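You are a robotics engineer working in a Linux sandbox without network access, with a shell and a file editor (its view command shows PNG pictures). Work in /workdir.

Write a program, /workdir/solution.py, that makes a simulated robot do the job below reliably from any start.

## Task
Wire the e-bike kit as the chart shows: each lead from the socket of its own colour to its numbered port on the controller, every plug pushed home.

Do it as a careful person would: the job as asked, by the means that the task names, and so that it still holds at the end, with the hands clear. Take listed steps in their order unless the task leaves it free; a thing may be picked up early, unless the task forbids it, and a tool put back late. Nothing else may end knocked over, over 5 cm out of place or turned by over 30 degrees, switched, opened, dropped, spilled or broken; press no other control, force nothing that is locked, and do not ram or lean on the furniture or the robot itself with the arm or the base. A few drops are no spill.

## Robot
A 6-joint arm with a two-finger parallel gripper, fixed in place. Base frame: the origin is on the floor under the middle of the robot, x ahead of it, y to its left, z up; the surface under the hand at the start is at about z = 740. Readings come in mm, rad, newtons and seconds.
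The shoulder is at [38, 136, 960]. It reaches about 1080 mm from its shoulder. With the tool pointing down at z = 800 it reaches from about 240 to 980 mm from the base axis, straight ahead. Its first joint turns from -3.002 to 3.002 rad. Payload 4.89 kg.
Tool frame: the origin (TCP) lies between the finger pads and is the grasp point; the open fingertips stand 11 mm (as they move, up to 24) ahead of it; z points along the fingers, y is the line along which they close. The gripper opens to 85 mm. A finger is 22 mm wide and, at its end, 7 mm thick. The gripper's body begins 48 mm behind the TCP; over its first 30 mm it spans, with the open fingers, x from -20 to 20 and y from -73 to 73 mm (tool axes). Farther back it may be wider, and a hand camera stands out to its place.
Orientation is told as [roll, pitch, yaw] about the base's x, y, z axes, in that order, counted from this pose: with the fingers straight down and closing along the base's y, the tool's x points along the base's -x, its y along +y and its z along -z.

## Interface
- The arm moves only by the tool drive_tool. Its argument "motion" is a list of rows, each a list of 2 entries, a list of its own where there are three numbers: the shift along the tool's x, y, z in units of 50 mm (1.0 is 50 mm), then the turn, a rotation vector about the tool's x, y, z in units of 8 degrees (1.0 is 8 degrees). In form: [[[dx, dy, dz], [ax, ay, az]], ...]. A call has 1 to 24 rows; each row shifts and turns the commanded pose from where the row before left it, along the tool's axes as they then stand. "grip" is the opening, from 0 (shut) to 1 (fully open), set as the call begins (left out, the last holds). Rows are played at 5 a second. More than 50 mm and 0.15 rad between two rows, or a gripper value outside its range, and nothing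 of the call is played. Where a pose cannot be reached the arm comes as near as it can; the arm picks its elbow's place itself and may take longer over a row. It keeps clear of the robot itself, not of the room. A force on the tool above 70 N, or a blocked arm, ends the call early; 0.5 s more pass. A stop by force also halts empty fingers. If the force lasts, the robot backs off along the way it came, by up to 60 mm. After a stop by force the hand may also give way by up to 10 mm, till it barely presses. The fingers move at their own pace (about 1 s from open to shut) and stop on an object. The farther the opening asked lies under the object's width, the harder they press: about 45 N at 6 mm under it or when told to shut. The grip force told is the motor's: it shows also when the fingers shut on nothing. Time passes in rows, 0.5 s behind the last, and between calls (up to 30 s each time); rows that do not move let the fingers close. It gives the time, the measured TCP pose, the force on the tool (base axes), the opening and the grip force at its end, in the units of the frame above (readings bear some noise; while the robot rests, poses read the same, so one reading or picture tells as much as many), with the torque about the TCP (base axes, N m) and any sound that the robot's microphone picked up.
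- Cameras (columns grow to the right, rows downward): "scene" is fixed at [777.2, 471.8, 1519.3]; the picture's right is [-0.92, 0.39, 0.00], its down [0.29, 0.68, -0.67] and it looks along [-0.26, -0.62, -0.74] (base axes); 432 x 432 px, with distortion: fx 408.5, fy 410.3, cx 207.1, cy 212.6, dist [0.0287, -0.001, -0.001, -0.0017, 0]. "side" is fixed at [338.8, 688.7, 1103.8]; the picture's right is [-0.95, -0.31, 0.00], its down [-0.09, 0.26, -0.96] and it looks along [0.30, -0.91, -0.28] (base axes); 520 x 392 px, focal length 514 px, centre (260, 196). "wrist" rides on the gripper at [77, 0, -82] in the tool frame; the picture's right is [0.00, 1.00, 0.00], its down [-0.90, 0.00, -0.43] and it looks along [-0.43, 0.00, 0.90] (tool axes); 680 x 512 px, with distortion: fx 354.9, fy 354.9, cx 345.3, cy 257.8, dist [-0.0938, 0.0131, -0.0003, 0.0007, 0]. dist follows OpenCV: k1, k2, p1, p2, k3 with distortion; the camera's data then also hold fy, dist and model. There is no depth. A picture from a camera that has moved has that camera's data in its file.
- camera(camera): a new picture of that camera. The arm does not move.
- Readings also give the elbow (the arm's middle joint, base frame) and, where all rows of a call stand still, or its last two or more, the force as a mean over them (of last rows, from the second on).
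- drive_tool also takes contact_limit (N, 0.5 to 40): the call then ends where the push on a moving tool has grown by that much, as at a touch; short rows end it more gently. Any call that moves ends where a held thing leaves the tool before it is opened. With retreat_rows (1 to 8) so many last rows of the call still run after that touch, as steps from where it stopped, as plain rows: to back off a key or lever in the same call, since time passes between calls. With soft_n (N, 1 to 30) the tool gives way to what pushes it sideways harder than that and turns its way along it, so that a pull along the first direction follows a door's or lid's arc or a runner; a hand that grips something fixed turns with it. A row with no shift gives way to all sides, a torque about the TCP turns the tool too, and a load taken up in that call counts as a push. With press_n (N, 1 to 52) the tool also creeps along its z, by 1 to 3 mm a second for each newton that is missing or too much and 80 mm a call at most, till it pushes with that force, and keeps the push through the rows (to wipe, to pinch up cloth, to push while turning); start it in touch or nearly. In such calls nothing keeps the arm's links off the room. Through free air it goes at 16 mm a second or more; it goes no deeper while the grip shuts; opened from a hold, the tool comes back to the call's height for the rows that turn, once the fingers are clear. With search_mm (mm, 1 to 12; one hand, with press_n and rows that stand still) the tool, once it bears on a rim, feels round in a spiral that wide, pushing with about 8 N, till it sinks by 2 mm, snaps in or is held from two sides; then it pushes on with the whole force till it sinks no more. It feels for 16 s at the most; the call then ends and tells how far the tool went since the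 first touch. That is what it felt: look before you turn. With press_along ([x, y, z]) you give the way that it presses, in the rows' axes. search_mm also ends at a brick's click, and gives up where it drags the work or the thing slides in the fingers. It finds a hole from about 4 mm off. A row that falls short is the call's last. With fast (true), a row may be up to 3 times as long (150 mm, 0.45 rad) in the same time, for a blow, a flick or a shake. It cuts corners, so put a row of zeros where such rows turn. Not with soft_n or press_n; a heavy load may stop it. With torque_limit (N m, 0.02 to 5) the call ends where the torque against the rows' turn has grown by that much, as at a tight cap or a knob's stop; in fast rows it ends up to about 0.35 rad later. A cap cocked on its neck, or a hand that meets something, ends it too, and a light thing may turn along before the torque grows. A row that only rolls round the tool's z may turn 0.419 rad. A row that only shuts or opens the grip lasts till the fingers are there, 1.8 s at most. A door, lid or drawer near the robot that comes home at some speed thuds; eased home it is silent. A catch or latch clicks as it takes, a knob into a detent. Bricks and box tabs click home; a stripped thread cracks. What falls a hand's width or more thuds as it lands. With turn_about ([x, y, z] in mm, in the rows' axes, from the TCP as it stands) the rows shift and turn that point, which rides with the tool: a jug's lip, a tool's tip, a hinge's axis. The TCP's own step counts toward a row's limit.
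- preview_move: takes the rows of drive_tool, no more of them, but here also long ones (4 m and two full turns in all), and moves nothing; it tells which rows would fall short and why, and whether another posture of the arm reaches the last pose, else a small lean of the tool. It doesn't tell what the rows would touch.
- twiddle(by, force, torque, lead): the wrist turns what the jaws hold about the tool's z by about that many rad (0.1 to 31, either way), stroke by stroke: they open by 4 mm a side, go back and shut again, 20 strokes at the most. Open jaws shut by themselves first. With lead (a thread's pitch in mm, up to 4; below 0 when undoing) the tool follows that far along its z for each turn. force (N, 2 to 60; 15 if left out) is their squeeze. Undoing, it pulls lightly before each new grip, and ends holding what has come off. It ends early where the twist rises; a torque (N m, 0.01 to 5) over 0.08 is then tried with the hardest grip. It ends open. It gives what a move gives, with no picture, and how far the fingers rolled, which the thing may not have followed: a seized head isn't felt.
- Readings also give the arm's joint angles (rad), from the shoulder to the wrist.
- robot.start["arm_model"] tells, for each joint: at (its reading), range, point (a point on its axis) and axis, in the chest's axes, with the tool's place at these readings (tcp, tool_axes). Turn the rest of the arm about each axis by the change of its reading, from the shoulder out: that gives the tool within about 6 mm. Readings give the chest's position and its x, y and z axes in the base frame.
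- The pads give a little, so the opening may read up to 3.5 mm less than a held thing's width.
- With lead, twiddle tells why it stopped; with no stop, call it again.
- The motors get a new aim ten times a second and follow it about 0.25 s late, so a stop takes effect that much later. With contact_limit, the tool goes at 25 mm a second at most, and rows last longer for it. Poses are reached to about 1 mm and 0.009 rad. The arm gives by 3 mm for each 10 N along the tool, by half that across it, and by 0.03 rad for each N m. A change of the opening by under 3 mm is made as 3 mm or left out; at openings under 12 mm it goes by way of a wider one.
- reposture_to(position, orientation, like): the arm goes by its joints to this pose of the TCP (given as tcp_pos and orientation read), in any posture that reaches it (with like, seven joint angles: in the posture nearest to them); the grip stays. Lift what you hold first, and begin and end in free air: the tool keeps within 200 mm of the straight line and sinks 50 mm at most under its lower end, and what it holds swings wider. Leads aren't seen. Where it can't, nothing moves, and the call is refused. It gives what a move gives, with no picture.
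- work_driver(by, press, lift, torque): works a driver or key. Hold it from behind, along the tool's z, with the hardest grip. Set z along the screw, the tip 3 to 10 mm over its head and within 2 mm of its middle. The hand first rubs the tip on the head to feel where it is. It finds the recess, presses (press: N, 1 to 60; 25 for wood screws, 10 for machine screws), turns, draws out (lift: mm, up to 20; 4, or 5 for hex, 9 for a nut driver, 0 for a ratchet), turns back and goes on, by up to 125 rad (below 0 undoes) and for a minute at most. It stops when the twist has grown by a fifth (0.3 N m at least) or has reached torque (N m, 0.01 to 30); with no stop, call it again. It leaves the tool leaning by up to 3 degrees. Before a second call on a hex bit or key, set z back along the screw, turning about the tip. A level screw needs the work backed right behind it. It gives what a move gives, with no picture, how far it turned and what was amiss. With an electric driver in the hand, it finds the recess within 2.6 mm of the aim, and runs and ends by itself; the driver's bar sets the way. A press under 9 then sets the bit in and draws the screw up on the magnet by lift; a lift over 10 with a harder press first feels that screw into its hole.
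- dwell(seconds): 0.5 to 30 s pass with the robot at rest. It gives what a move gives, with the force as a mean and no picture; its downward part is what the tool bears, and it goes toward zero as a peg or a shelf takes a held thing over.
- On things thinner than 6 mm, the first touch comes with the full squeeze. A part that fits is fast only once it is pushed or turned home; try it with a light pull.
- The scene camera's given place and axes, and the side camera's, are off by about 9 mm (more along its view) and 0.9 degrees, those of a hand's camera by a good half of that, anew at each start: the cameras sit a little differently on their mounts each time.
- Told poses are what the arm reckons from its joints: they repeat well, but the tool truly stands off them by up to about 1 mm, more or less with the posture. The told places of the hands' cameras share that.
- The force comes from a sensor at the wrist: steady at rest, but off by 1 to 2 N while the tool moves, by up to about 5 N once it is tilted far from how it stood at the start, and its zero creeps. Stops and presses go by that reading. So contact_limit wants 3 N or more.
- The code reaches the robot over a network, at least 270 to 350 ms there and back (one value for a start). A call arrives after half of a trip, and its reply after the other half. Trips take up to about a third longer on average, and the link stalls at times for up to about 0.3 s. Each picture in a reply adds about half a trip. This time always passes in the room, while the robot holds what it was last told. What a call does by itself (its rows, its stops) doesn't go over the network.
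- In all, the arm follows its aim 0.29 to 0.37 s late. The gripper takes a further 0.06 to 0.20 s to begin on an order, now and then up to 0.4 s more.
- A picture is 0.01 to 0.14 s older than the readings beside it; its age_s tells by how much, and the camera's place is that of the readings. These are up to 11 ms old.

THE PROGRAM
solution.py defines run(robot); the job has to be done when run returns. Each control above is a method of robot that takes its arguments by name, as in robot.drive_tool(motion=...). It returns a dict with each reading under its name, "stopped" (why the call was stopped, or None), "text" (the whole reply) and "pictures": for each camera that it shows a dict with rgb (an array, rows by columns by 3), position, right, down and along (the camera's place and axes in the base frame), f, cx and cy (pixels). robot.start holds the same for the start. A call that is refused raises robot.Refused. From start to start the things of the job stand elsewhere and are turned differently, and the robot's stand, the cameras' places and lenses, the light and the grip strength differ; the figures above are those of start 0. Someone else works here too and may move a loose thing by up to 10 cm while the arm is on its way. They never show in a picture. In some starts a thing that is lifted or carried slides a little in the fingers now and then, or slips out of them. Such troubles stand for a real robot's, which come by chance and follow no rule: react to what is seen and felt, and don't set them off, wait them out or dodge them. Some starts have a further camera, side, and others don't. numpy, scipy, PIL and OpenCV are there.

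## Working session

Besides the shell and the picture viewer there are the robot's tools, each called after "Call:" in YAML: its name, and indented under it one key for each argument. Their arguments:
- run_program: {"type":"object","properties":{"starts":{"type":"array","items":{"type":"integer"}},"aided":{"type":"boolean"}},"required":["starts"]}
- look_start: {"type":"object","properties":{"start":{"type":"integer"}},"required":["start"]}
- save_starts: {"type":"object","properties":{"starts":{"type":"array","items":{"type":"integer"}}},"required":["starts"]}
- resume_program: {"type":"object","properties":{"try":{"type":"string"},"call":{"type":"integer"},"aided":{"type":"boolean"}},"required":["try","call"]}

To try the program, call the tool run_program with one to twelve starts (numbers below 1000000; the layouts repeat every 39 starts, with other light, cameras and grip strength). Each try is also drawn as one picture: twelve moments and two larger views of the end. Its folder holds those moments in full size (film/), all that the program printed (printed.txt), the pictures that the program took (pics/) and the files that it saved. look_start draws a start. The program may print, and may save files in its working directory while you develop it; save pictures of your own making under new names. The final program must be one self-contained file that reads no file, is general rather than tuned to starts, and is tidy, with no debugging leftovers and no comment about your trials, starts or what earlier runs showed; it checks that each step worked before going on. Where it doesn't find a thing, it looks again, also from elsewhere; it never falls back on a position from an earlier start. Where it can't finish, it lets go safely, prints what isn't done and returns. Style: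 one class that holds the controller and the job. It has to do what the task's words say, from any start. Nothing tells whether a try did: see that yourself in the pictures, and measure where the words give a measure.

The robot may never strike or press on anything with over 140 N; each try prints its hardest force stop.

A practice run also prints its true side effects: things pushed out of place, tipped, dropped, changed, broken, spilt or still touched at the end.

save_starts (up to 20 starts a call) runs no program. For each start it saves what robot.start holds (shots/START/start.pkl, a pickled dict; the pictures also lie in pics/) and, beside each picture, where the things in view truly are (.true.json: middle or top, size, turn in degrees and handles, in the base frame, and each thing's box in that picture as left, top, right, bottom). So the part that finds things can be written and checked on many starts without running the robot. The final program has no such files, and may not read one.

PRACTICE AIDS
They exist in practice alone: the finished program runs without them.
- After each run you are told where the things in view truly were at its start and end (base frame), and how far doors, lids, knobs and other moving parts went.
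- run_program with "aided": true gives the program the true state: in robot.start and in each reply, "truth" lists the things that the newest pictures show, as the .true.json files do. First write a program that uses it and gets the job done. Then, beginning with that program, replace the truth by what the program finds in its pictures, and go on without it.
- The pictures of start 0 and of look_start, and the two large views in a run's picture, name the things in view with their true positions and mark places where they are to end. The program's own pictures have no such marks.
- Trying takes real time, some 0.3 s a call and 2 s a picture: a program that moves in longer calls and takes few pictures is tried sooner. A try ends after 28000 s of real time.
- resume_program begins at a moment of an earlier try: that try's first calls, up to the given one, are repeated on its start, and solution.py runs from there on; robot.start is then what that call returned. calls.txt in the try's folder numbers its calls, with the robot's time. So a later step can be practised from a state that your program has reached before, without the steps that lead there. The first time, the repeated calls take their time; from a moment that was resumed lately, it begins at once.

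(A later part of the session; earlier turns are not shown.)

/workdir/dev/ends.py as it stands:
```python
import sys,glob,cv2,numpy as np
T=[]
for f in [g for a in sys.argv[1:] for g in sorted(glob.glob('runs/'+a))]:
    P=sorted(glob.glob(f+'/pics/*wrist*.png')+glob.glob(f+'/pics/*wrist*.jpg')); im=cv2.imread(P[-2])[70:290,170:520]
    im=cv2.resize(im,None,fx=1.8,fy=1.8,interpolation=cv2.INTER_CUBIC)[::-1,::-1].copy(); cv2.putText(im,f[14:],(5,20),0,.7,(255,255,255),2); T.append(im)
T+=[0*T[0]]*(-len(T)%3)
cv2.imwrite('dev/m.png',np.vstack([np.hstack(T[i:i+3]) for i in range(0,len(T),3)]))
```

View /workdir/dev/m.png

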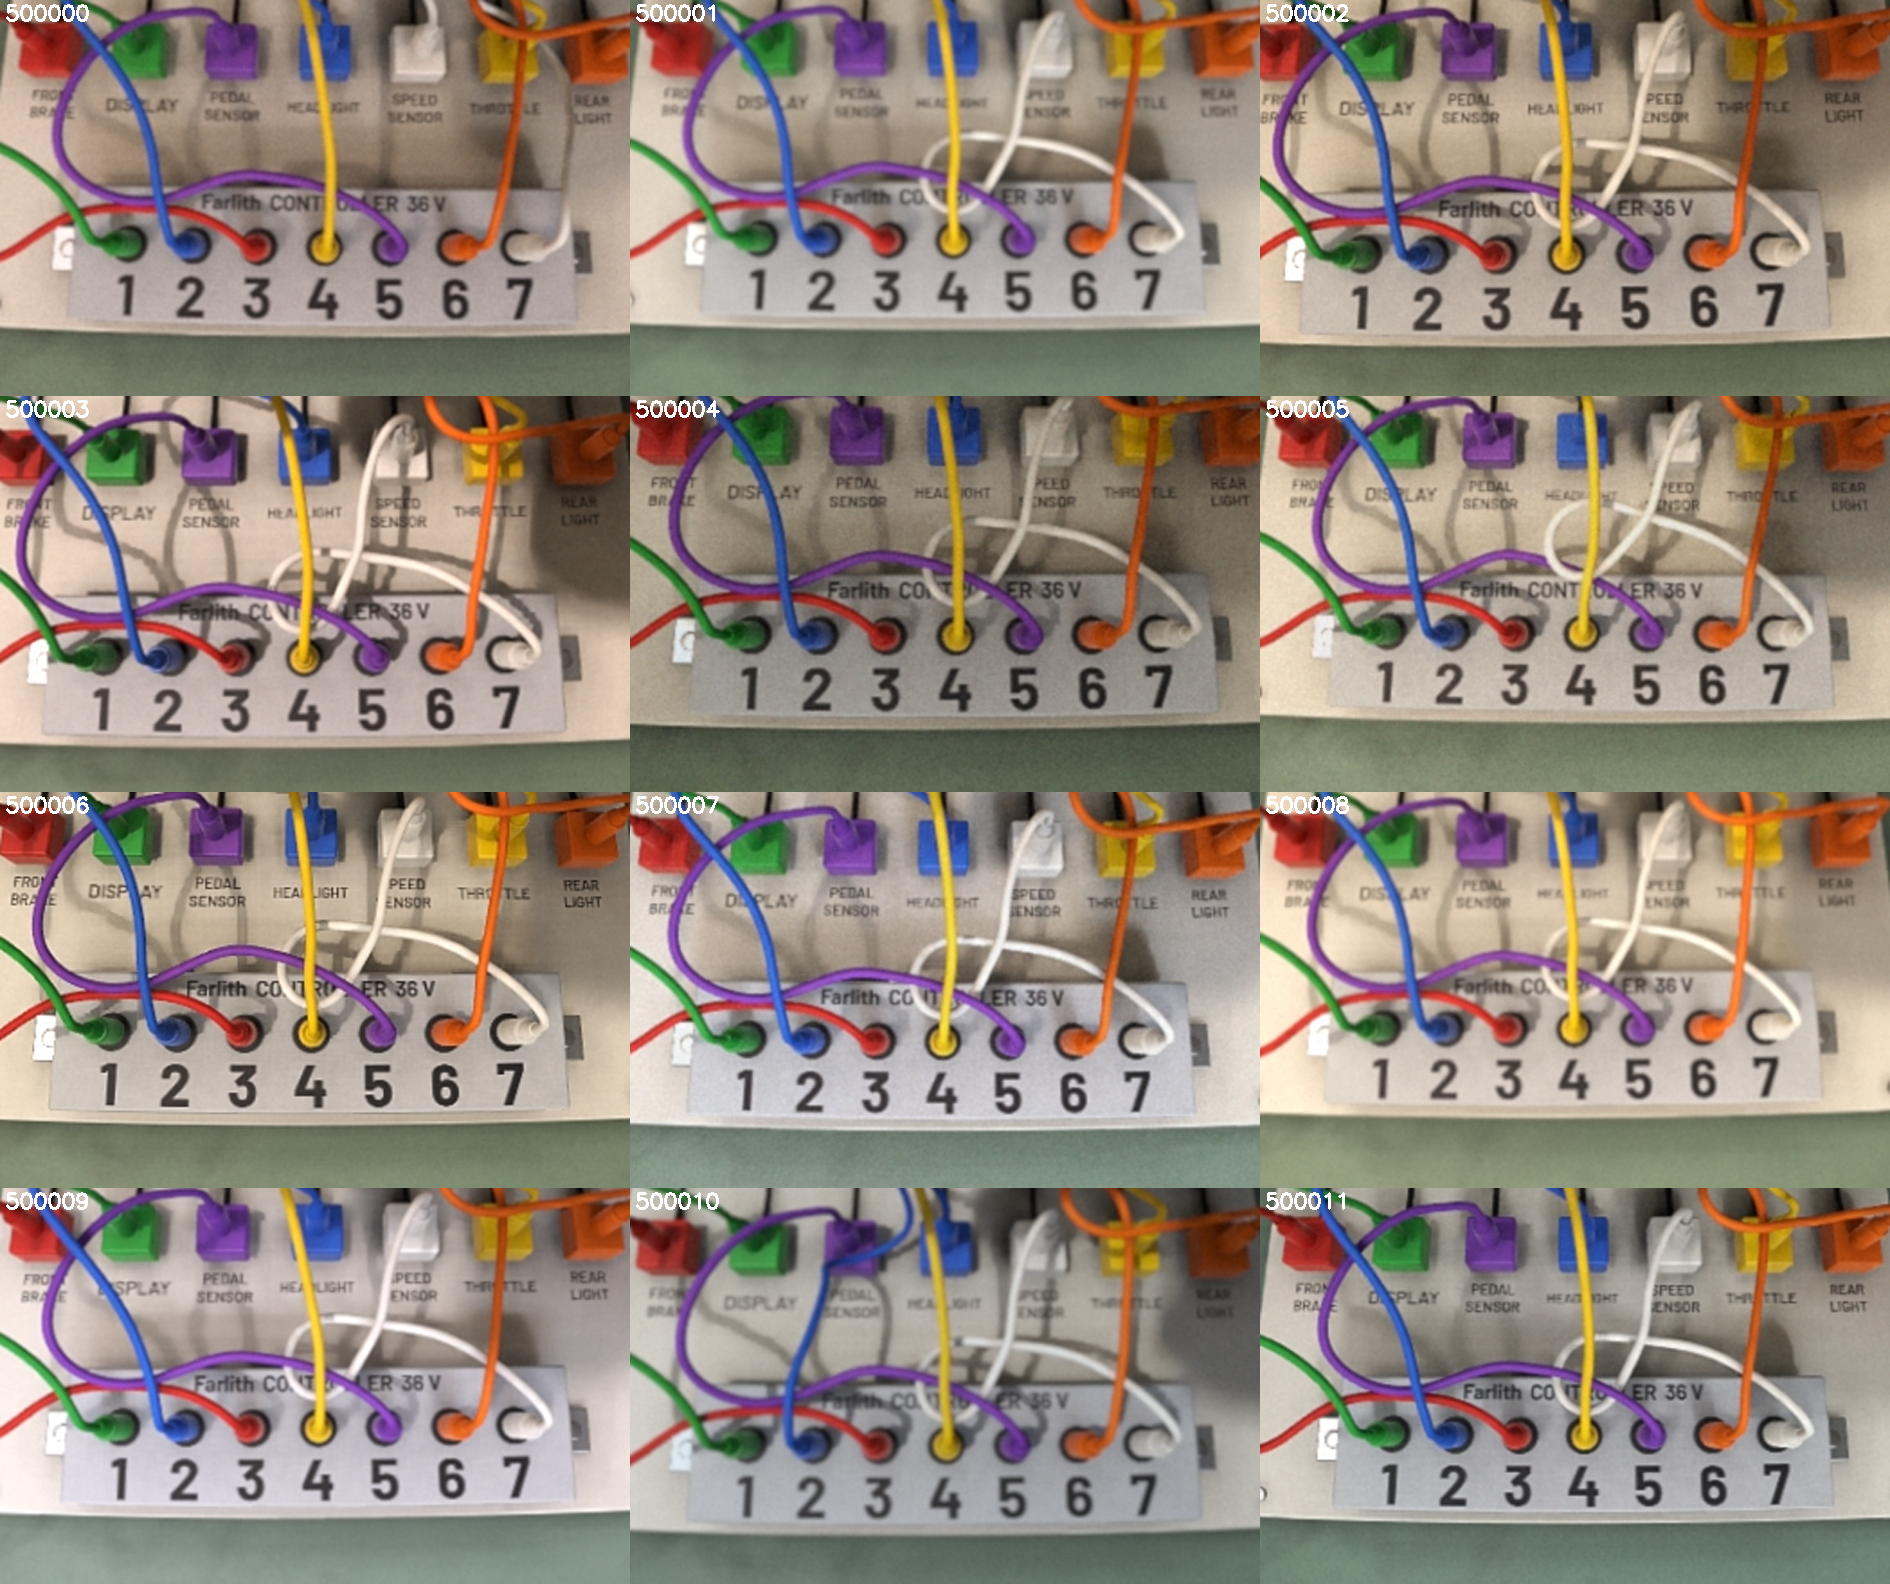

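Call:
run_program:
  starts: [500012,500013,500014,500015,500016,500017,500018,500019,500020,500021,500022,500023]

```text
start 500012: the program ran to its end; ended at 920 s after 404 calls; force stops 0; side effects: none; picture: runs/032_start500012/film.png
truly, at the start (base frame, mm): red lead middle [606.0, -423.0, 743.0]; red plug middle [604.0, -326.0, 746.0], turned -11.0 degrees; red plug middle [644.0, -333.0, 746.0], turned -11.0 degrees; green lead middle [757.0, 254.0, 743.0]; green plug middle [732.0, 158.0, 746.0], turned -3.0 degrees; green plug middle [788.0, 160.0, 746.0], turned 5.0 degrees; purple lead middle [895.0, -421.0, 743.0]; purple plug middle [902.0, -324.0, 746.0], turned -15.0 degrees; purple plug middle [941.0, -335.0, 746.0], turned -15.0 degrees; blue lead middle [595.0, 283.0, 743.0]; blue plug middle [550.0, 196.0, 746.0], turned -15.0 degrees; blue plug middle [588.0, 186.0, 746.0], turned -15.0 degrees; white lead middle [911.0, 293.0, 743.0]; white plug middle [932.0, 198.0, 746.0], turned 25.0 degrees; white plug middle [969.0, 215.0, 746.0], turned 25.0 degrees; yellow lead middle [790.0, 304.0, 744.0]
truly, at the end (base frame, mm): red lead middle [719.0, 46.0, 848.0]; red plug middle [792.0, 76.0, 788.0], turned 120.0 degrees; red plug middle [687.0, -48.0, 800.0], turned -10.0 degrees; green lead middle [751.0, 53.0, 871.0]; green plug middle [687.0, 16.0, 800.0], turned 170.0 degrees; green plug middle [792.0, 24.0, 788.0], turned -76.0 degrees; purple lead middle [732.0, -29.0, 851.0]; purple plug middle [792.0, -28.0, 788.0], turned 126.0 degrees; purple plug middle [687.0, -112.0, 800.0], turned -9.0 degrees; blue lead middle [771.0, -16.0, 853.0]; blue plug middle [687.0, -16.0, 800.0], turned 170.0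 degrees; blue plug middle [792.0, -80.0, 788.0], turned -99.0 degrees; white lead middle [735.0, -120.0, 847.0]; white plug middle [792.0, -132.0, 788.0], turned -94.0 degrees; white plug middle [687.0, -176.0, 800.0], turned -170.0 degrees; yellow lead middle [766.0, -109.0, 868.0]
All seven leads are wired.

start 500013: the program ran to its end; ended at 903 s after 396 calls; force stops 0; side effects: none; picture: runs/032_start500013/film.png
truly, at the start (base frame, mm): red lead middle [525.0, -358.0, 743.0]; red plug middle [493.0, -266.0, 746.0], turned 8.0 degrees; red plug middle [533.0, -261.0, 746.0], turned 8.0 degrees; green lead middle [635.0, 336.0, 743.0]; green plug middle [626.0, 239.0, 746.0], turned 7.0 degrees; green plug middle [666.0, 243.0, 746.0], turned 7.0 degrees; purple lead middle [736.0, -430.0, 743.0]; purple plug middle [706.0, -338.0, 746.0], turned 7.0 degrees; purple plug middle [746.0, -334.0, 746.0], turned 7.0 degrees; blue lead middle [563.0, 298.0, 743.0]; blue plug middle [495.0, 228.0, 746.0], turned -31.0 degrees; blue plug middle [529.0, 207.0, 746.0], turned -32.0 degrees; white lead middle [840.0, 344.0, 743.0]; white plug middle [813.0, 251.0, 746.0], turned -4.0 degrees; white plug middle [853.0, 248.0, 746.0], turned -4.0 degrees; yellow lead middle [756.0, 351.0, 743.0]
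truly, at the end (base frame, mm): red lead middle [620.0, 96.0, 847.0]; red plug middle [692.0, 126.0, 788.0], turned 124.0 degrees; red plug middle [587.0, 2.0, 800.0], turned -10.0 degrees; green lead middle [652.0, 104.0, 871.0]; green plug middle [588.0, 66.0, 800.0], turned 171.0 degrees; green plug middle [692.0, 74.0, 788.0], turned -81.0 degrees; purple lead middle [633.0, 21.0, 850.0]; purple plug middle [692.0, 22.0, 788.0], turned 125.0 degrees; purple plug middle [587.0, -62.0, 800.0], turned -10.0 degrees; blue lead middle [673.0, 32.0, 847.0]; blue plug middle [587.0, 34.0, 800.0], turned 170.0 degrees; blue plug middle [692.0, -30.0, 788.0], turned -98.0 degrees; white lead middle [632.0, -67.0, 842.0]; white plug middle [692.0, -82.0, 788.0], turned -104.0 degrees; white plug middle [588.0, -126.0, 801.0], turned -169.0 degrees; yellow lead middle [671.0, -59.0, 864.0]
All seven leads are wired.

start 500014: the program ran to its end; ended at 984 s after 418 calls; force stops 0; side effects: none; picture: runs/032_start500014/film.png
truly, at the start (base frame, mm): red lead middle [555.0, -605.0, 743.0]; red plug middle [526.0, -511.0, 746.0], turned 6.0 degrees; red plug middle [566.0, -508.0, 746.0], turned 6.0 degrees; green lead middle [638.0, 132.0, 743.0]; green plug middle [625.0, 35.0, 746.0], turned 4.0 degrees; green plug middle [665.0, 38.0, 746.0], turned 5.0 degrees; purple lead middle [782.0, -586.0, 743.0]; purple plug middle [737.0, -500.0, 746.0], turned 16.0 degrees; purple plug middle [776.0, -489.0, 746.0], turned 16.0 degrees; blue lead middle [538.0, 141.0, 743.0]; blue plug middle [481.0, 63.0, 746.0], turned -23.0 degrees; blue plug middle [517.0, 47.0, 746.0], turned -23.0 degrees; white lead middle [881.0, 115.0,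 743.0]; white plug middle [819.0, 40.0, 746.0], turned -27.0 degrees; white plug middle [854.0, 21.0, 746.0], turned -27.0 degrees; yellow lead middle [760.0, 157.0, 743.0]
truly, at the end (base frame, mm): red lead middle [618.0, -104.0, 847.0]; red plug middle [692.0, -74.0, 788.0], turned 124.0 degrees; red plug middle [587.0, -198.0, 800.0], turned -9.0 degrees; green lead middle [651.0, -95.0, 870.0]; green plug middle [587.0, -134.0, 800.0], turned 170.0 degrees; green plug middle [692.0, -126.0, 788.0], turned -76.0 degrees; purple lead middle [632.0, -182.0, 851.0]; purple plug middle [692.0, -178.0, 788.0], turned 126.0 degrees; purple plug middle [587.0, -262.0, 800.0], turned -10.0 degrees; blue lead middle [668.0, -191.0, 819.0]; blue plug middle [587.0, -166.0, 800.0], turned 170.0 degrees; blue plug middle [692.0, -230.0, 788.0], turned -98.0 degrees; white lead middle [631.0, -267.0, 842.0]; white plug middle [692.0, -281.0, 788.0], turned -90.0 degrees; white plug middle [587.0, -326.0, 800.0], turned -169.0 degrees; yellow lead middle [670.0, -257.0, 861.0]
All seven leads are wired.

start 500015: the program ran to its end; ended at 934 s after 401 calls; force stops 0; side effects: none; picture: runs/032_start500015/film.png
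truly, at the start (base frame, mm): red lead middle [498.0, -562.0, 743.0]; red plug middle [476.0, -467.0, 746.0], turned 2.0 degrees; red plug middle [516.0, -466.0, 746.0], turned 2.0 degrees; green lead middle [650.0, 182.0, 743.0]; green plug middle [638.0, 86.0, 746.0], turned 6.0 degrees; green plug middle [678.0, 89.0, 746.0], turned 6.0 degrees; purple lead middle [777.0, -561.0, 743.0]; purple plug middle [713.0, -488.0, 746.0], turned 30.0 degrees; purple plug middle [747.0, -468.0, 746.0], turned 30.0 degrees; blue lead middle [525.0, 65.0, 743.0]; blue plug middle [451.0, 2.0, 746.0], turned -37.0 degrees; blue plug middle [482.0, -22.0, 746.0], turned -37.0 degrees; white lead middle [825.0, 236.0, 743.0]; white plug middle [788.0, 146.0, 746.0], turned -10.0 degrees; white plug middle [827.0, 139.0, 746.0], turned -10.0 degrees; yellow lead middle [758.0, 161.0, 743.0]
truly, at the end (base frame, mm): red lead middle [619.0, -54.0, 847.0]; red plug middle [692.0, -24.0, 788.0], turned 122.0 degrees; red plug middle [587.0, -148.0, 800.0], turned -10.0 degrees; green lead middle [651.0, -47.0, 872.0]; green plug middle [587.0, -84.0, 800.0], turned 170.0 degrees; green plug middle [692.0, -76.0, 788.0], turned -76.0 degrees; purple lead middle [632.0, -130.0, 849.0]; purple plug middle [692.0, -128.0, 788.0], turned 125.0 degrees; purple plug middle [587.0, -212.0, 800.0], turned -10.0 degrees; blue lead middle [671.0, -115.0, 847.0]; blue plug middle [587.0, -116.0, 800.0], turned 170.0 degrees; blue plug middle [692.0, -180.0, 788.0], turned -100.0 degrees; white lead middle [631.0, -218.0, 842.0]; white plug middle [692.0, -232.0, 788.0], turned -94.0 degrees; white plug middle [587.0, -276.0, 800.0], turned -169.0 degrees; yellow lead middle [671.0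, -206.0, 860.0]
All seven leads are wired.

start 500016: the program ran to its end; ended at 867 s after 376 calls; force stops 0; side effects: none; picture: runs/032_start500016/film.png
truly, at the start (base frame, mm): red lead middle [571.0, -517.0, 743.0]; red plug middle [529.0, -429.0, 746.0], turned 15.0 degrees; red plug middle [568.0, -419.0, 746.0], turned 15.0 degrees; green lead middle [700.0, 157.0, 743.0]; green plug middle [687.0, 61.0, 746.0], turned 5.0 degrees; green plug middle [727.0, 64.0, 746.0], turned 5.0 degrees; purple lead middle [735.0, -545.0, 743.0]; purple plug middle [770.0, -455.0, 746.0], turned -32.0 degrees; purple plug middle [804.0, -476.0, 746.0], turned -32.0 degrees; blue lead middle [586.0, 172.0, 743.0]; blue plug middle [542.0, 85.0, 746.0], turned -14.0 degrees; blue plug middle [581.0, 75.0, 746.0], turned -14.0 degrees; white lead middle [893.0, 200.0, 744.0]; white plug middle [874.0, 105.0, 746.0], turned -28.0 degrees; white plug middle [916.0, 104.0, 746.0], turned 2.0 degrees; yellow lead middle [865.0, 175.0, 743.0]
truly, at the end (base frame, mm): red lead middle [671.0, -55.0, 850.0]; red plug middle [742.0, -24.0, 788.0], turned 121.0 degrees; red plug middle [637.0, -148.0, 800.0], turned -10.0 degrees; green lead middle [701.0, -49.0, 874.0]; green plug middle [637.0, -84.0, 800.0], turned 171.0 degrees; green plug middle [742.0, -76.0, 788.0], turned -74.0 degrees; purple lead middle [683.0, -132.0, 853.0]; purple plug middle [742.0, -128.0, 788.0], turned 123.0 degrees; purple plug middle [638.0, -212.0, 801.0], turned -9.0 degrees; blue lead middle [708.0, -126.0, 832.0]; blue plug middle [637.0, -116.0, 800.0], turned 171.0 degrees; blue plug middle [742.0, -180.0, 788.0], turned -83.0 degrees; white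 lead middle [681.0, -218.0, 842.0]; white plug middle [742.0, -232.0, 788.0], turned -92.0 degrees; white plug middle [637.0, -276.0, 800.0], turned -168.0 degrees; yellow lead middle [721.0, -207.0, 861.0]
All seven leads are wired.

start 500017: the program ran to its end; ended at 879 s after 377 calls; force stops 0; side effects: none; picture: runs/032_start500017/film.png
truly, at the start (base frame, mm): red lead middle [563.0, -549.0, 743.0]; red plug middle [525.0, -459.0, 746.0], turned 11.0 degrees; red plug middle [564.0, -452.0, 746.0], turned 11.0 degrees; green lead middle [648.0, 203.0, 743.0]; green plug middle [682.0, 108.0, 746.0], turned 30.0 degrees; green plug middle [706.0, 133.0, 746.0], turned 24.0 degrees; purple lead middle [842.0, -517.0, 743.0]; purple plug middle [847.0, -420.0, 746.0], turned -14.0 degrees; purple plug middle [886.0, -430.0, 746.0], turned -14.0 degrees; blue lead middle [539.0, 194.0, 743.0]; blue plug middle [497.0, 106.0, 746.0], turned -13.0 degrees; blue plug middle [536.0, 97.0, 746.0], turned -13.0 degrees; white lead middle [846.0, 215.0, 743.0]; white plug middle [844.0, 118.0, 746.0], turned 11.0 degrees; white plug middle [883.0, 125.0, 746.0], turned 11.0 degrees; yellow lead middle [740.0, 216.0, 743.0]
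truly, at the end (base frame, mm): red lead middle [669.0, -54.0, 848.0]; red plug middle [742.0, -23.0, 788.0], turned 123.0 degrees; red plug middle [637.0, -148.0, 800.0], turned -10.0 degrees; green lead middle [700.0, -48.0, 873.0]; green plug middle [637.0, -84.0, 800.0], turned 170.0 degrees; green plug middle [742.0, -76.0, 788.0], turned -64.0 degrees; purple lead middle [682.0, -130.0, 852.0]; purple plug middle [742.0, -127.0, 788.0], turned 126.0 degrees; purple plug middle [637.0, -212.0, 800.0], turned -10.0 degrees; blue lead middle [715.0, -118.0, 866.0]; blue plug middle [637.0, -116.0, 800.0], turned 170.0 degrees; blue plug middle [742.0, -179.0, 788.0], turned -64.0 degrees; white lead middle [680.0, -217.0, 841.0]; white plug middle [742.0, -231.0, 788.0], turned -99.0 degrees; white plug middle [637.0, -276.0, 800.0], turned -169.0 degrees; yellow lead middle [720.0, -205.0, 861.0]
All seven leads are wired.

start 500018: the program ran to its end; ended at 931 s after 402 calls; force stops 0; side effects: none; picture: runs/032_start500018/film.png
truly, at the start (base frame, mm): red lead middle [477.0, -357.0, 743.0]; red plug middle [509.0, -265.0, 746.0], turned -31.0 degrees; red plug middle [543.0, -286.0, 746.0], turned -31.0 degrees; green lead middle [666.0, 344.0, 743.0]; green plug middle [636.0, 252.0, 746.0], turned -6.0 degrees; green plug middle [676.0, 247.0, 746.0], turned 40.0 degrees; purple lead middle [831.0, -369.0, 743.0]; purple plug middle [772.0, -291.0, 746.0], turned 26.0 degrees; purple plug middle [808.0, -274.0, 746.0], turned 26.0 degrees; blue lead middle [474.0, 203.0, 743.0]; blue plug middle [437.0, 113.0, 746.0], turned -10.0 degrees; blue plug middle [476.0, 106.0, 746.0], turned -10.0 degrees; white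 lead middle [822.0, 388.0, 743.0]; white plug middle [811.0, 294.0, 746.0], turned 4.0 degrees; white plug middle [848.0, 293.0, 746.0], turned 8.0 degrees; yellow lead middle [700.0, 315.0, 746.0]
truly, at the end (base frame, mm): red lead middle [618.0, 96.0, 846.0]; red plug middle [692.0, 126.0, 788.0], turned 127.0 degrees; red plug middle [587.0, 2.0, 800.0], turned -10.0 degrees; green lead middle [651.0, 103.0, 873.0]; green plug middle [587.0, 66.0, 800.0], turned 170.0 degrees; green plug middle [692.0, 75.0, 788.0], turned -75.0 degrees; purple lead middle [632.0, 19.0, 852.0]; purple plug middle [692.0, 22.0, 788.0], turned 127.0 degrees; purple plug middle [587.0, -62.0, 800.0], turned -10.0 degrees; blue lead middle [665.0, 32.0, 866.0]; blue plug middle [587.0, 34.0, 800.0], turned 171.0 degrees; blue plug middle [692.0, -30.0, 788.0], turned -69.0 degrees; white lead middle [633.0, -68.0, 847.0]; white plug middle [692.0, -81.0, 788.0], turned -81.0 degrees; white plug middle [587.0, -126.0, 800.0], turned -170.0 degrees; yellow lead middle [664.0, -60.0, 869.0]
All seven leads are wired.

start 500019: the program ran to its end; ended at 887 s after 384 calls; force stops 0; side effects: none; picture: runs/032_start500019/film.png
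truly, at the start (base frame, mm): red lead middle [392.0, -414.0, 743.0]; red plug middle [387.0, -316.0, 746.0], turned -8.0 degrees; red plug middle [427.0, -323.0, 746.0], turned -8.0 degrees; green lead middle [616.0, 155.0, 743.0]; green plug middle [589.0, 62.0, 746.0], turned -4.0 degrees; green plug middle [629.0, 59.0, 746.0], turned -4.0 degrees; purple lead middle [681.0, -532.0, 743.0]; purple plug middle [669.0, -436.0, 746.0], turned -4.0 degrees; purple plug middle [709.0, -439.0, 746.0], turned -4.0 degrees; blue lead middle [425.0, 48.0, 743.0]; blue plug middle [408.0, -47.0, 746.0], turned 2.0 degrees; blue plug middle [448.0, -46.0, 746.0], turned 2.0 degrees; white lead middle [771.0, 188.0, 743.0]; white plug middle [749.0, 93.0, 746.0], turned -1.0 degrees; white plug middle [789.0, 92.0, 746.0], turned -1.0 degrees; yellow lead middle [671.0, 217.0, 743.0]
truly, at the end (base frame, mm): red lead middle [571.0, -55.0, 850.0]; red plug middle [642.0, -24.0, 788.0], turned 119.0 degrees; red plug middle [537.0, -148.0, 800.0], turned -10.0 degrees; green lead middle [601.0, -50.0, 874.0]; green plug middle [537.0, -84.0, 800.0], turned 171.0 degrees; green plug middle [642.0, -76.0, 788.0], turned -75.0 degrees; purple lead middle [583.0, -131.0, 853.0]; purple plug middle [642.0, -128.0, 788.0], turned 122.0 degrees; purple plug middle [537.0, -212.0, 800.0], turned -10.0 degrees; blue lead middle [616.0, -116.0, 863.0]; blue plug middle [537.0, -116.0, 800.0], turned 171.0 degrees; blue plug middle [642.0, -180.0, 788.0], turned -65.0 degrees; white lead middle [582.0, -218.0, 841.0]; white plug middle [642.0, -232.0, 788.0], turned -93.0 degrees; white plug middle [537.0, -276.0, 800.0], turned -169.0 degrees; yellow lead middle [619.0, -208.0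, 864.0]
All seven leads are wired.

start 500020: the program ran to its end; ended at 959 s after 402 calls; force stops 0; side effects: none; picture: runs/032_start500020/film.png
truly, at the start (base frame, mm): red lead middle [494.0, -528.0, 743.0]; red plug middle [494.0, -430.0, 746.0], turned -11.0 degrees; red plug middle [534.0, -438.0, 746.0], turned -11.0 degrees; green lead middle [650.0, 223.0, 743.0]; green plug middle [634.0, 127.0, 746.0], turned 3.0 degrees; green plug middle [674.0, 128.0, 746.0], turned 3.0 degrees; purple lead middle [781.0, -529.0, 743.0]; purple plug middle [782.0, -432.0, 746.0], turned -12.0 degrees; purple plug middle [821.0, -440.0, 746.0], turned -12.0 degrees; blue lead middle [505.0, 198.0, 743.0]; blue plug middle [505.0, 101.0, 746.0], turned 13.0 degrees; blue plug middle [544.0, 109.0, 746.0], turned 13.0 degrees; white lead middle [903.0, 173.0, 744.0]; white plug middle [824.0, 124.0, 747.0], turned -156.0 degrees; white plug middle [850.0, 95.0, 746.0], turned 151.0 degrees; yellow lead middle [790.0, 213.0, 743.0]
truly, at the end (base frame, mm): red lead middle [619.0, -54.0, 847.0]; red plug middle [692.0, -24.0, 788.0], turned 124.0 degrees; red plug middle [587.0, -148.0, 800.0], turned -10.0 degrees; green lead middle [651.0, -47.0, 872.0]; green plug middle [587.0, -84.0, 800.0], turned 170.0 degrees; green plug middle [692.0, -76.0, 788.0], turned -77.0 degrees; purple lead middle [633.0, -130.0, 849.0]; purple plug middle [692.0, -128.0, 788.0], turned 124.0 degrees; purple plug middle [587.0, -212.0, 800.0], turned -10.0 degrees; blue lead middle [671.0, -115.0, 851.0]; blue plug middle [587.0, -116.0, 800.0], turned 171.0 degrees; blue plug middle [692.0, -180.0, 788.0], turned -100.0 degrees; white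 lead middle [637.0, -236.0, 809.0]; white plug middle [692.0, -231.0, 788.0], turned -152.0 degrees; white plug middle [587.0, -276.0, 800.0], turned 10.0 degrees; yellow lead middle [659.0, -212.0, 852.0]
All seven leads are wired.

start 500021: the program ran to its end; ended at 864 s after 374 calls; force stops 0; side effects: none; picture: runs/032_start500021/film.png
truly, at the start (base frame, mm): red lead middle [632.0, -515.0, 743.0]; red plug middle [607.0, -420.0, 746.0], turned 8.0 degrees; red plug middle [638.0, -422.0, 746.0], turned 9.0 degrees; green lead middle [688.0, 248.0, 743.0]; green plug middle [674.0, 151.0, 746.0], turned 4.0 degrees; green plug middle [714.0, 154.0, 746.0], turned 4.0 degrees; purple lead middle [791.0, -494.0, 743.0]; purple plug middle [761.0, -401.0, 746.0], turned 7.0 degrees; purple plug middle [801.0, -397.0, 746.0], turned 7.0 degrees; blue lead middle [557.0, 251.0, 743.0]; blue plug middle [536.0, 156.0, 746.0], turned 0.0 degrees; blue plug middle [576.0, 156.0, 746.0], turned 0.0 degrees; white lead middle [877.0, 216.0, 743.0]; white plug middle [858.0, 121.0, 746.0], turned 1.0 degrees; white plug middle [898.0, 121.0, 746.0], turned 1.0 degrees; yellow lead middle [793.0, 230.0, 743.0]
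truly, at the end (base frame, mm): red lead middle [671.0, -5.0, 850.0]; red plug middle [742.0, 26.0, 788.0], turned 119.0 degrees; red plug middle [637.0, -98.0, 800.0], turned -10.0 degrees; green lead middle [701.0, 2.0, 873.0]; green plug middle [637.0, -34.0, 800.0], turned 170.0 degrees; green plug middle [742.0, -26.0, 788.0], turned -75.0 degrees; purple lead middle [683.0, -81.0, 853.0]; purple plug middle [742.0, -78.0, 788.0], turned 147.0 degrees; purple plug middle [637.0, -162.0, 800.0], turned -11.0 degrees; blue lead middle [718.0, -68.0, 862.0]; blue plug middle [637.0, -66.0, 800.0], turned 171.0 degrees; blue plug middle [742.0, -130.0, 788.0], turned -79.0 degrees; white lead middle [681.0, -167.0, 841.0]; white plug middle [742.0, -181.0, 788.0], turned -104.0 degrees; white plug middle [638.0, -226.0, 800.0], turned -169.0 degrees; yellow lead middle [720.0, -156.0, 861.0]
All seven leads are wired.

start 500022: the program ran to its end; ended at 862 s after 377 calls; force stops 0; side effects: none; picture: runs/032_start500022/film.png
truly, at the start (base frame, mm): red lead middle [591.0, -521.0, 743.0]; red plug middle [564.0, -428.0, 746.0], turned 5.0 degrees; red plug middle [604.0, -425.0, 746.0], turned 5.0 degrees; green lead middle [644.0, 163.0, 743.0]; green plug middle [626.0, 68.0, 746.0], turned 2.0 degrees; green plug middle [666.0, 69.0, 746.0], turned 2.0 degrees; purple lead middle [743.0, -507.0, 743.0]; purple plug middle [717.0, -414.0, 746.0], turned 5.0 degrees; purple plug middle [757.0, -411.0, 746.0], turned 5.0 degrees; blue lead middle [408.0, 176.0, 743.0]; blue plug middle [439.0, 84.0, 746.0], turned 31.0 degrees; blue plug middle [473.0, 105.0, 746.0], turned 31.0 degrees; white lead middle [830.0,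 172.0, 743.0]; white plug middle [850.0, 77.0, 746.0], turned 24.0 degrees; white plug middle [887.0, 93.0, 746.0], turned 25.0 degrees; yellow lead middle [710.0, 216.0, 743.0]
truly, at the end (base frame, mm): red lead middle [619.0, -54.0, 847.0]; red plug middle [692.0, -24.0, 788.0], turned 119.0 degrees; red plug middle [587.0, -148.0, 800.0], turned -10.0 degrees; green lead middle [652.0, -46.0, 870.0]; green plug middle [587.0, -84.0, 800.0], turned 171.0 degrees; green plug middle [692.0, -76.0, 788.0], turned -78.0 degrees; purple lead middle [633.0, -130.0, 849.0]; purple plug middle [692.0, -128.0, 788.0], turned 125.0 degrees; purple plug middle [587.0, -212.0, 800.0], turned -10.0 degrees; blue lead middle [671.0, -115.0, 851.0]; blue plug middle [587.0, -116.0, 800.0], turned 170.0 degrees; blue plug middle [692.0, -180.0, 788.0], turned -100.0 degrees; white lead middle [631.0, -218.0, 842.0]; white plug middle [692.0, -232.0, 788.0], turned -92.0 degrees; white plug middle [587.0, -276.0, 800.0], turned -169.0 degrees; yellow lead middle [671.0, -206.0, 860.0]
All seven leads are wired.

start 500023: the program ran to its end; ended at 880 s after 374 calls; force stops 0; side effects: none; picture: runs/032_start500023/film.png
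truly, at the start (base frame, mm): red lead middle [449.0, -367.0, 743.0]; red plug middle [397.0, -284.0, 746.0], turned 21.0 degrees; red plug middle [435.0, -270.0, 746.0], turned 21.0 degrees; green lead middle [592.0, 284.0, 743.0]; green plug middle [574.0, 189.0, 746.0], turned 1.0 degrees; green plug middle [614.0, 189.0, 746.0], turned 1.0 degrees; purple lead middle [668.0, -452.0, 743.0]; purple plug middle [700.0, -360.0, 746.0], turned -30.0 degrees; purple plug middle [735.0, -381.0, 746.0], turned -30.0 degrees; blue lead middle [475.0, 253.0, 743.0]; blue plug middle [419.0, 174.0, 746.0], turned -23.0 degrees; blue plug middle [455.0, 158.0, 746.0], turned -23.0 degrees; white lead middle [847.0, 303.0, 743.0]; white plug middle [792.0, 223.0, 746.0], turned -22.0 degrees; white plug middle [829.0, 207.0, 746.0], turned -22.0 degrees; yellow lead middle [703.0, 267.0, 743.0]
truly, at the end (base frame, mm): red lead middle [570.0, 46.0, 847.0]; red plug middle [642.0, 76.0, 788.0], turned 123.0 degrees; red plug middle [537.0, -48.0, 800.0], turned -9.0 degrees; green lead middle [601.0, 53.0, 872.0]; green plug middle [537.0, 16.0, 800.0], turned 170.0 degrees; green plug middle [642.0, 24.0, 788.0], turned -74.0 degrees; purple lead middle [583.0, -30.0, 850.0]; purple plug middle [642.0, -28.0, 788.0], turned 128.0 degrees; purple plug middle [537.0, -112.0, 800.0], turned -10.0 degrees; blue lead middle [622.0, -16.0, 852.0]; blue plug middle [537.0, -16.0, 800.0], turned 171.0 degrees; blue plug middle [642.0, -80.0, 788.0], turned -99.0 degrees; white lead middle [584.0, -119.0, 848.0]; white plug middle [642.0, -132.0, 788.0], turned -87.0 degrees; white plug middle [537.0, -176.0, 800.0], turned -169.0 degrees; yellow lead middle [616.0, -112.0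, 869.0]
All seven leads are wired.
```

```bash
cd /workdir && sed -i 's/\[70:290,170:520\]/[40:270,150:540]/; s/fx=1.8,fy=1.8/fx=1.5,fy=1.5/' dev/ends.py && sed -i 's/\[40:270,150:540\]/[100:330,145:545]/' dev/ends.py && python3 dev/ends.py '032_*'
```

```text
(no output)
```

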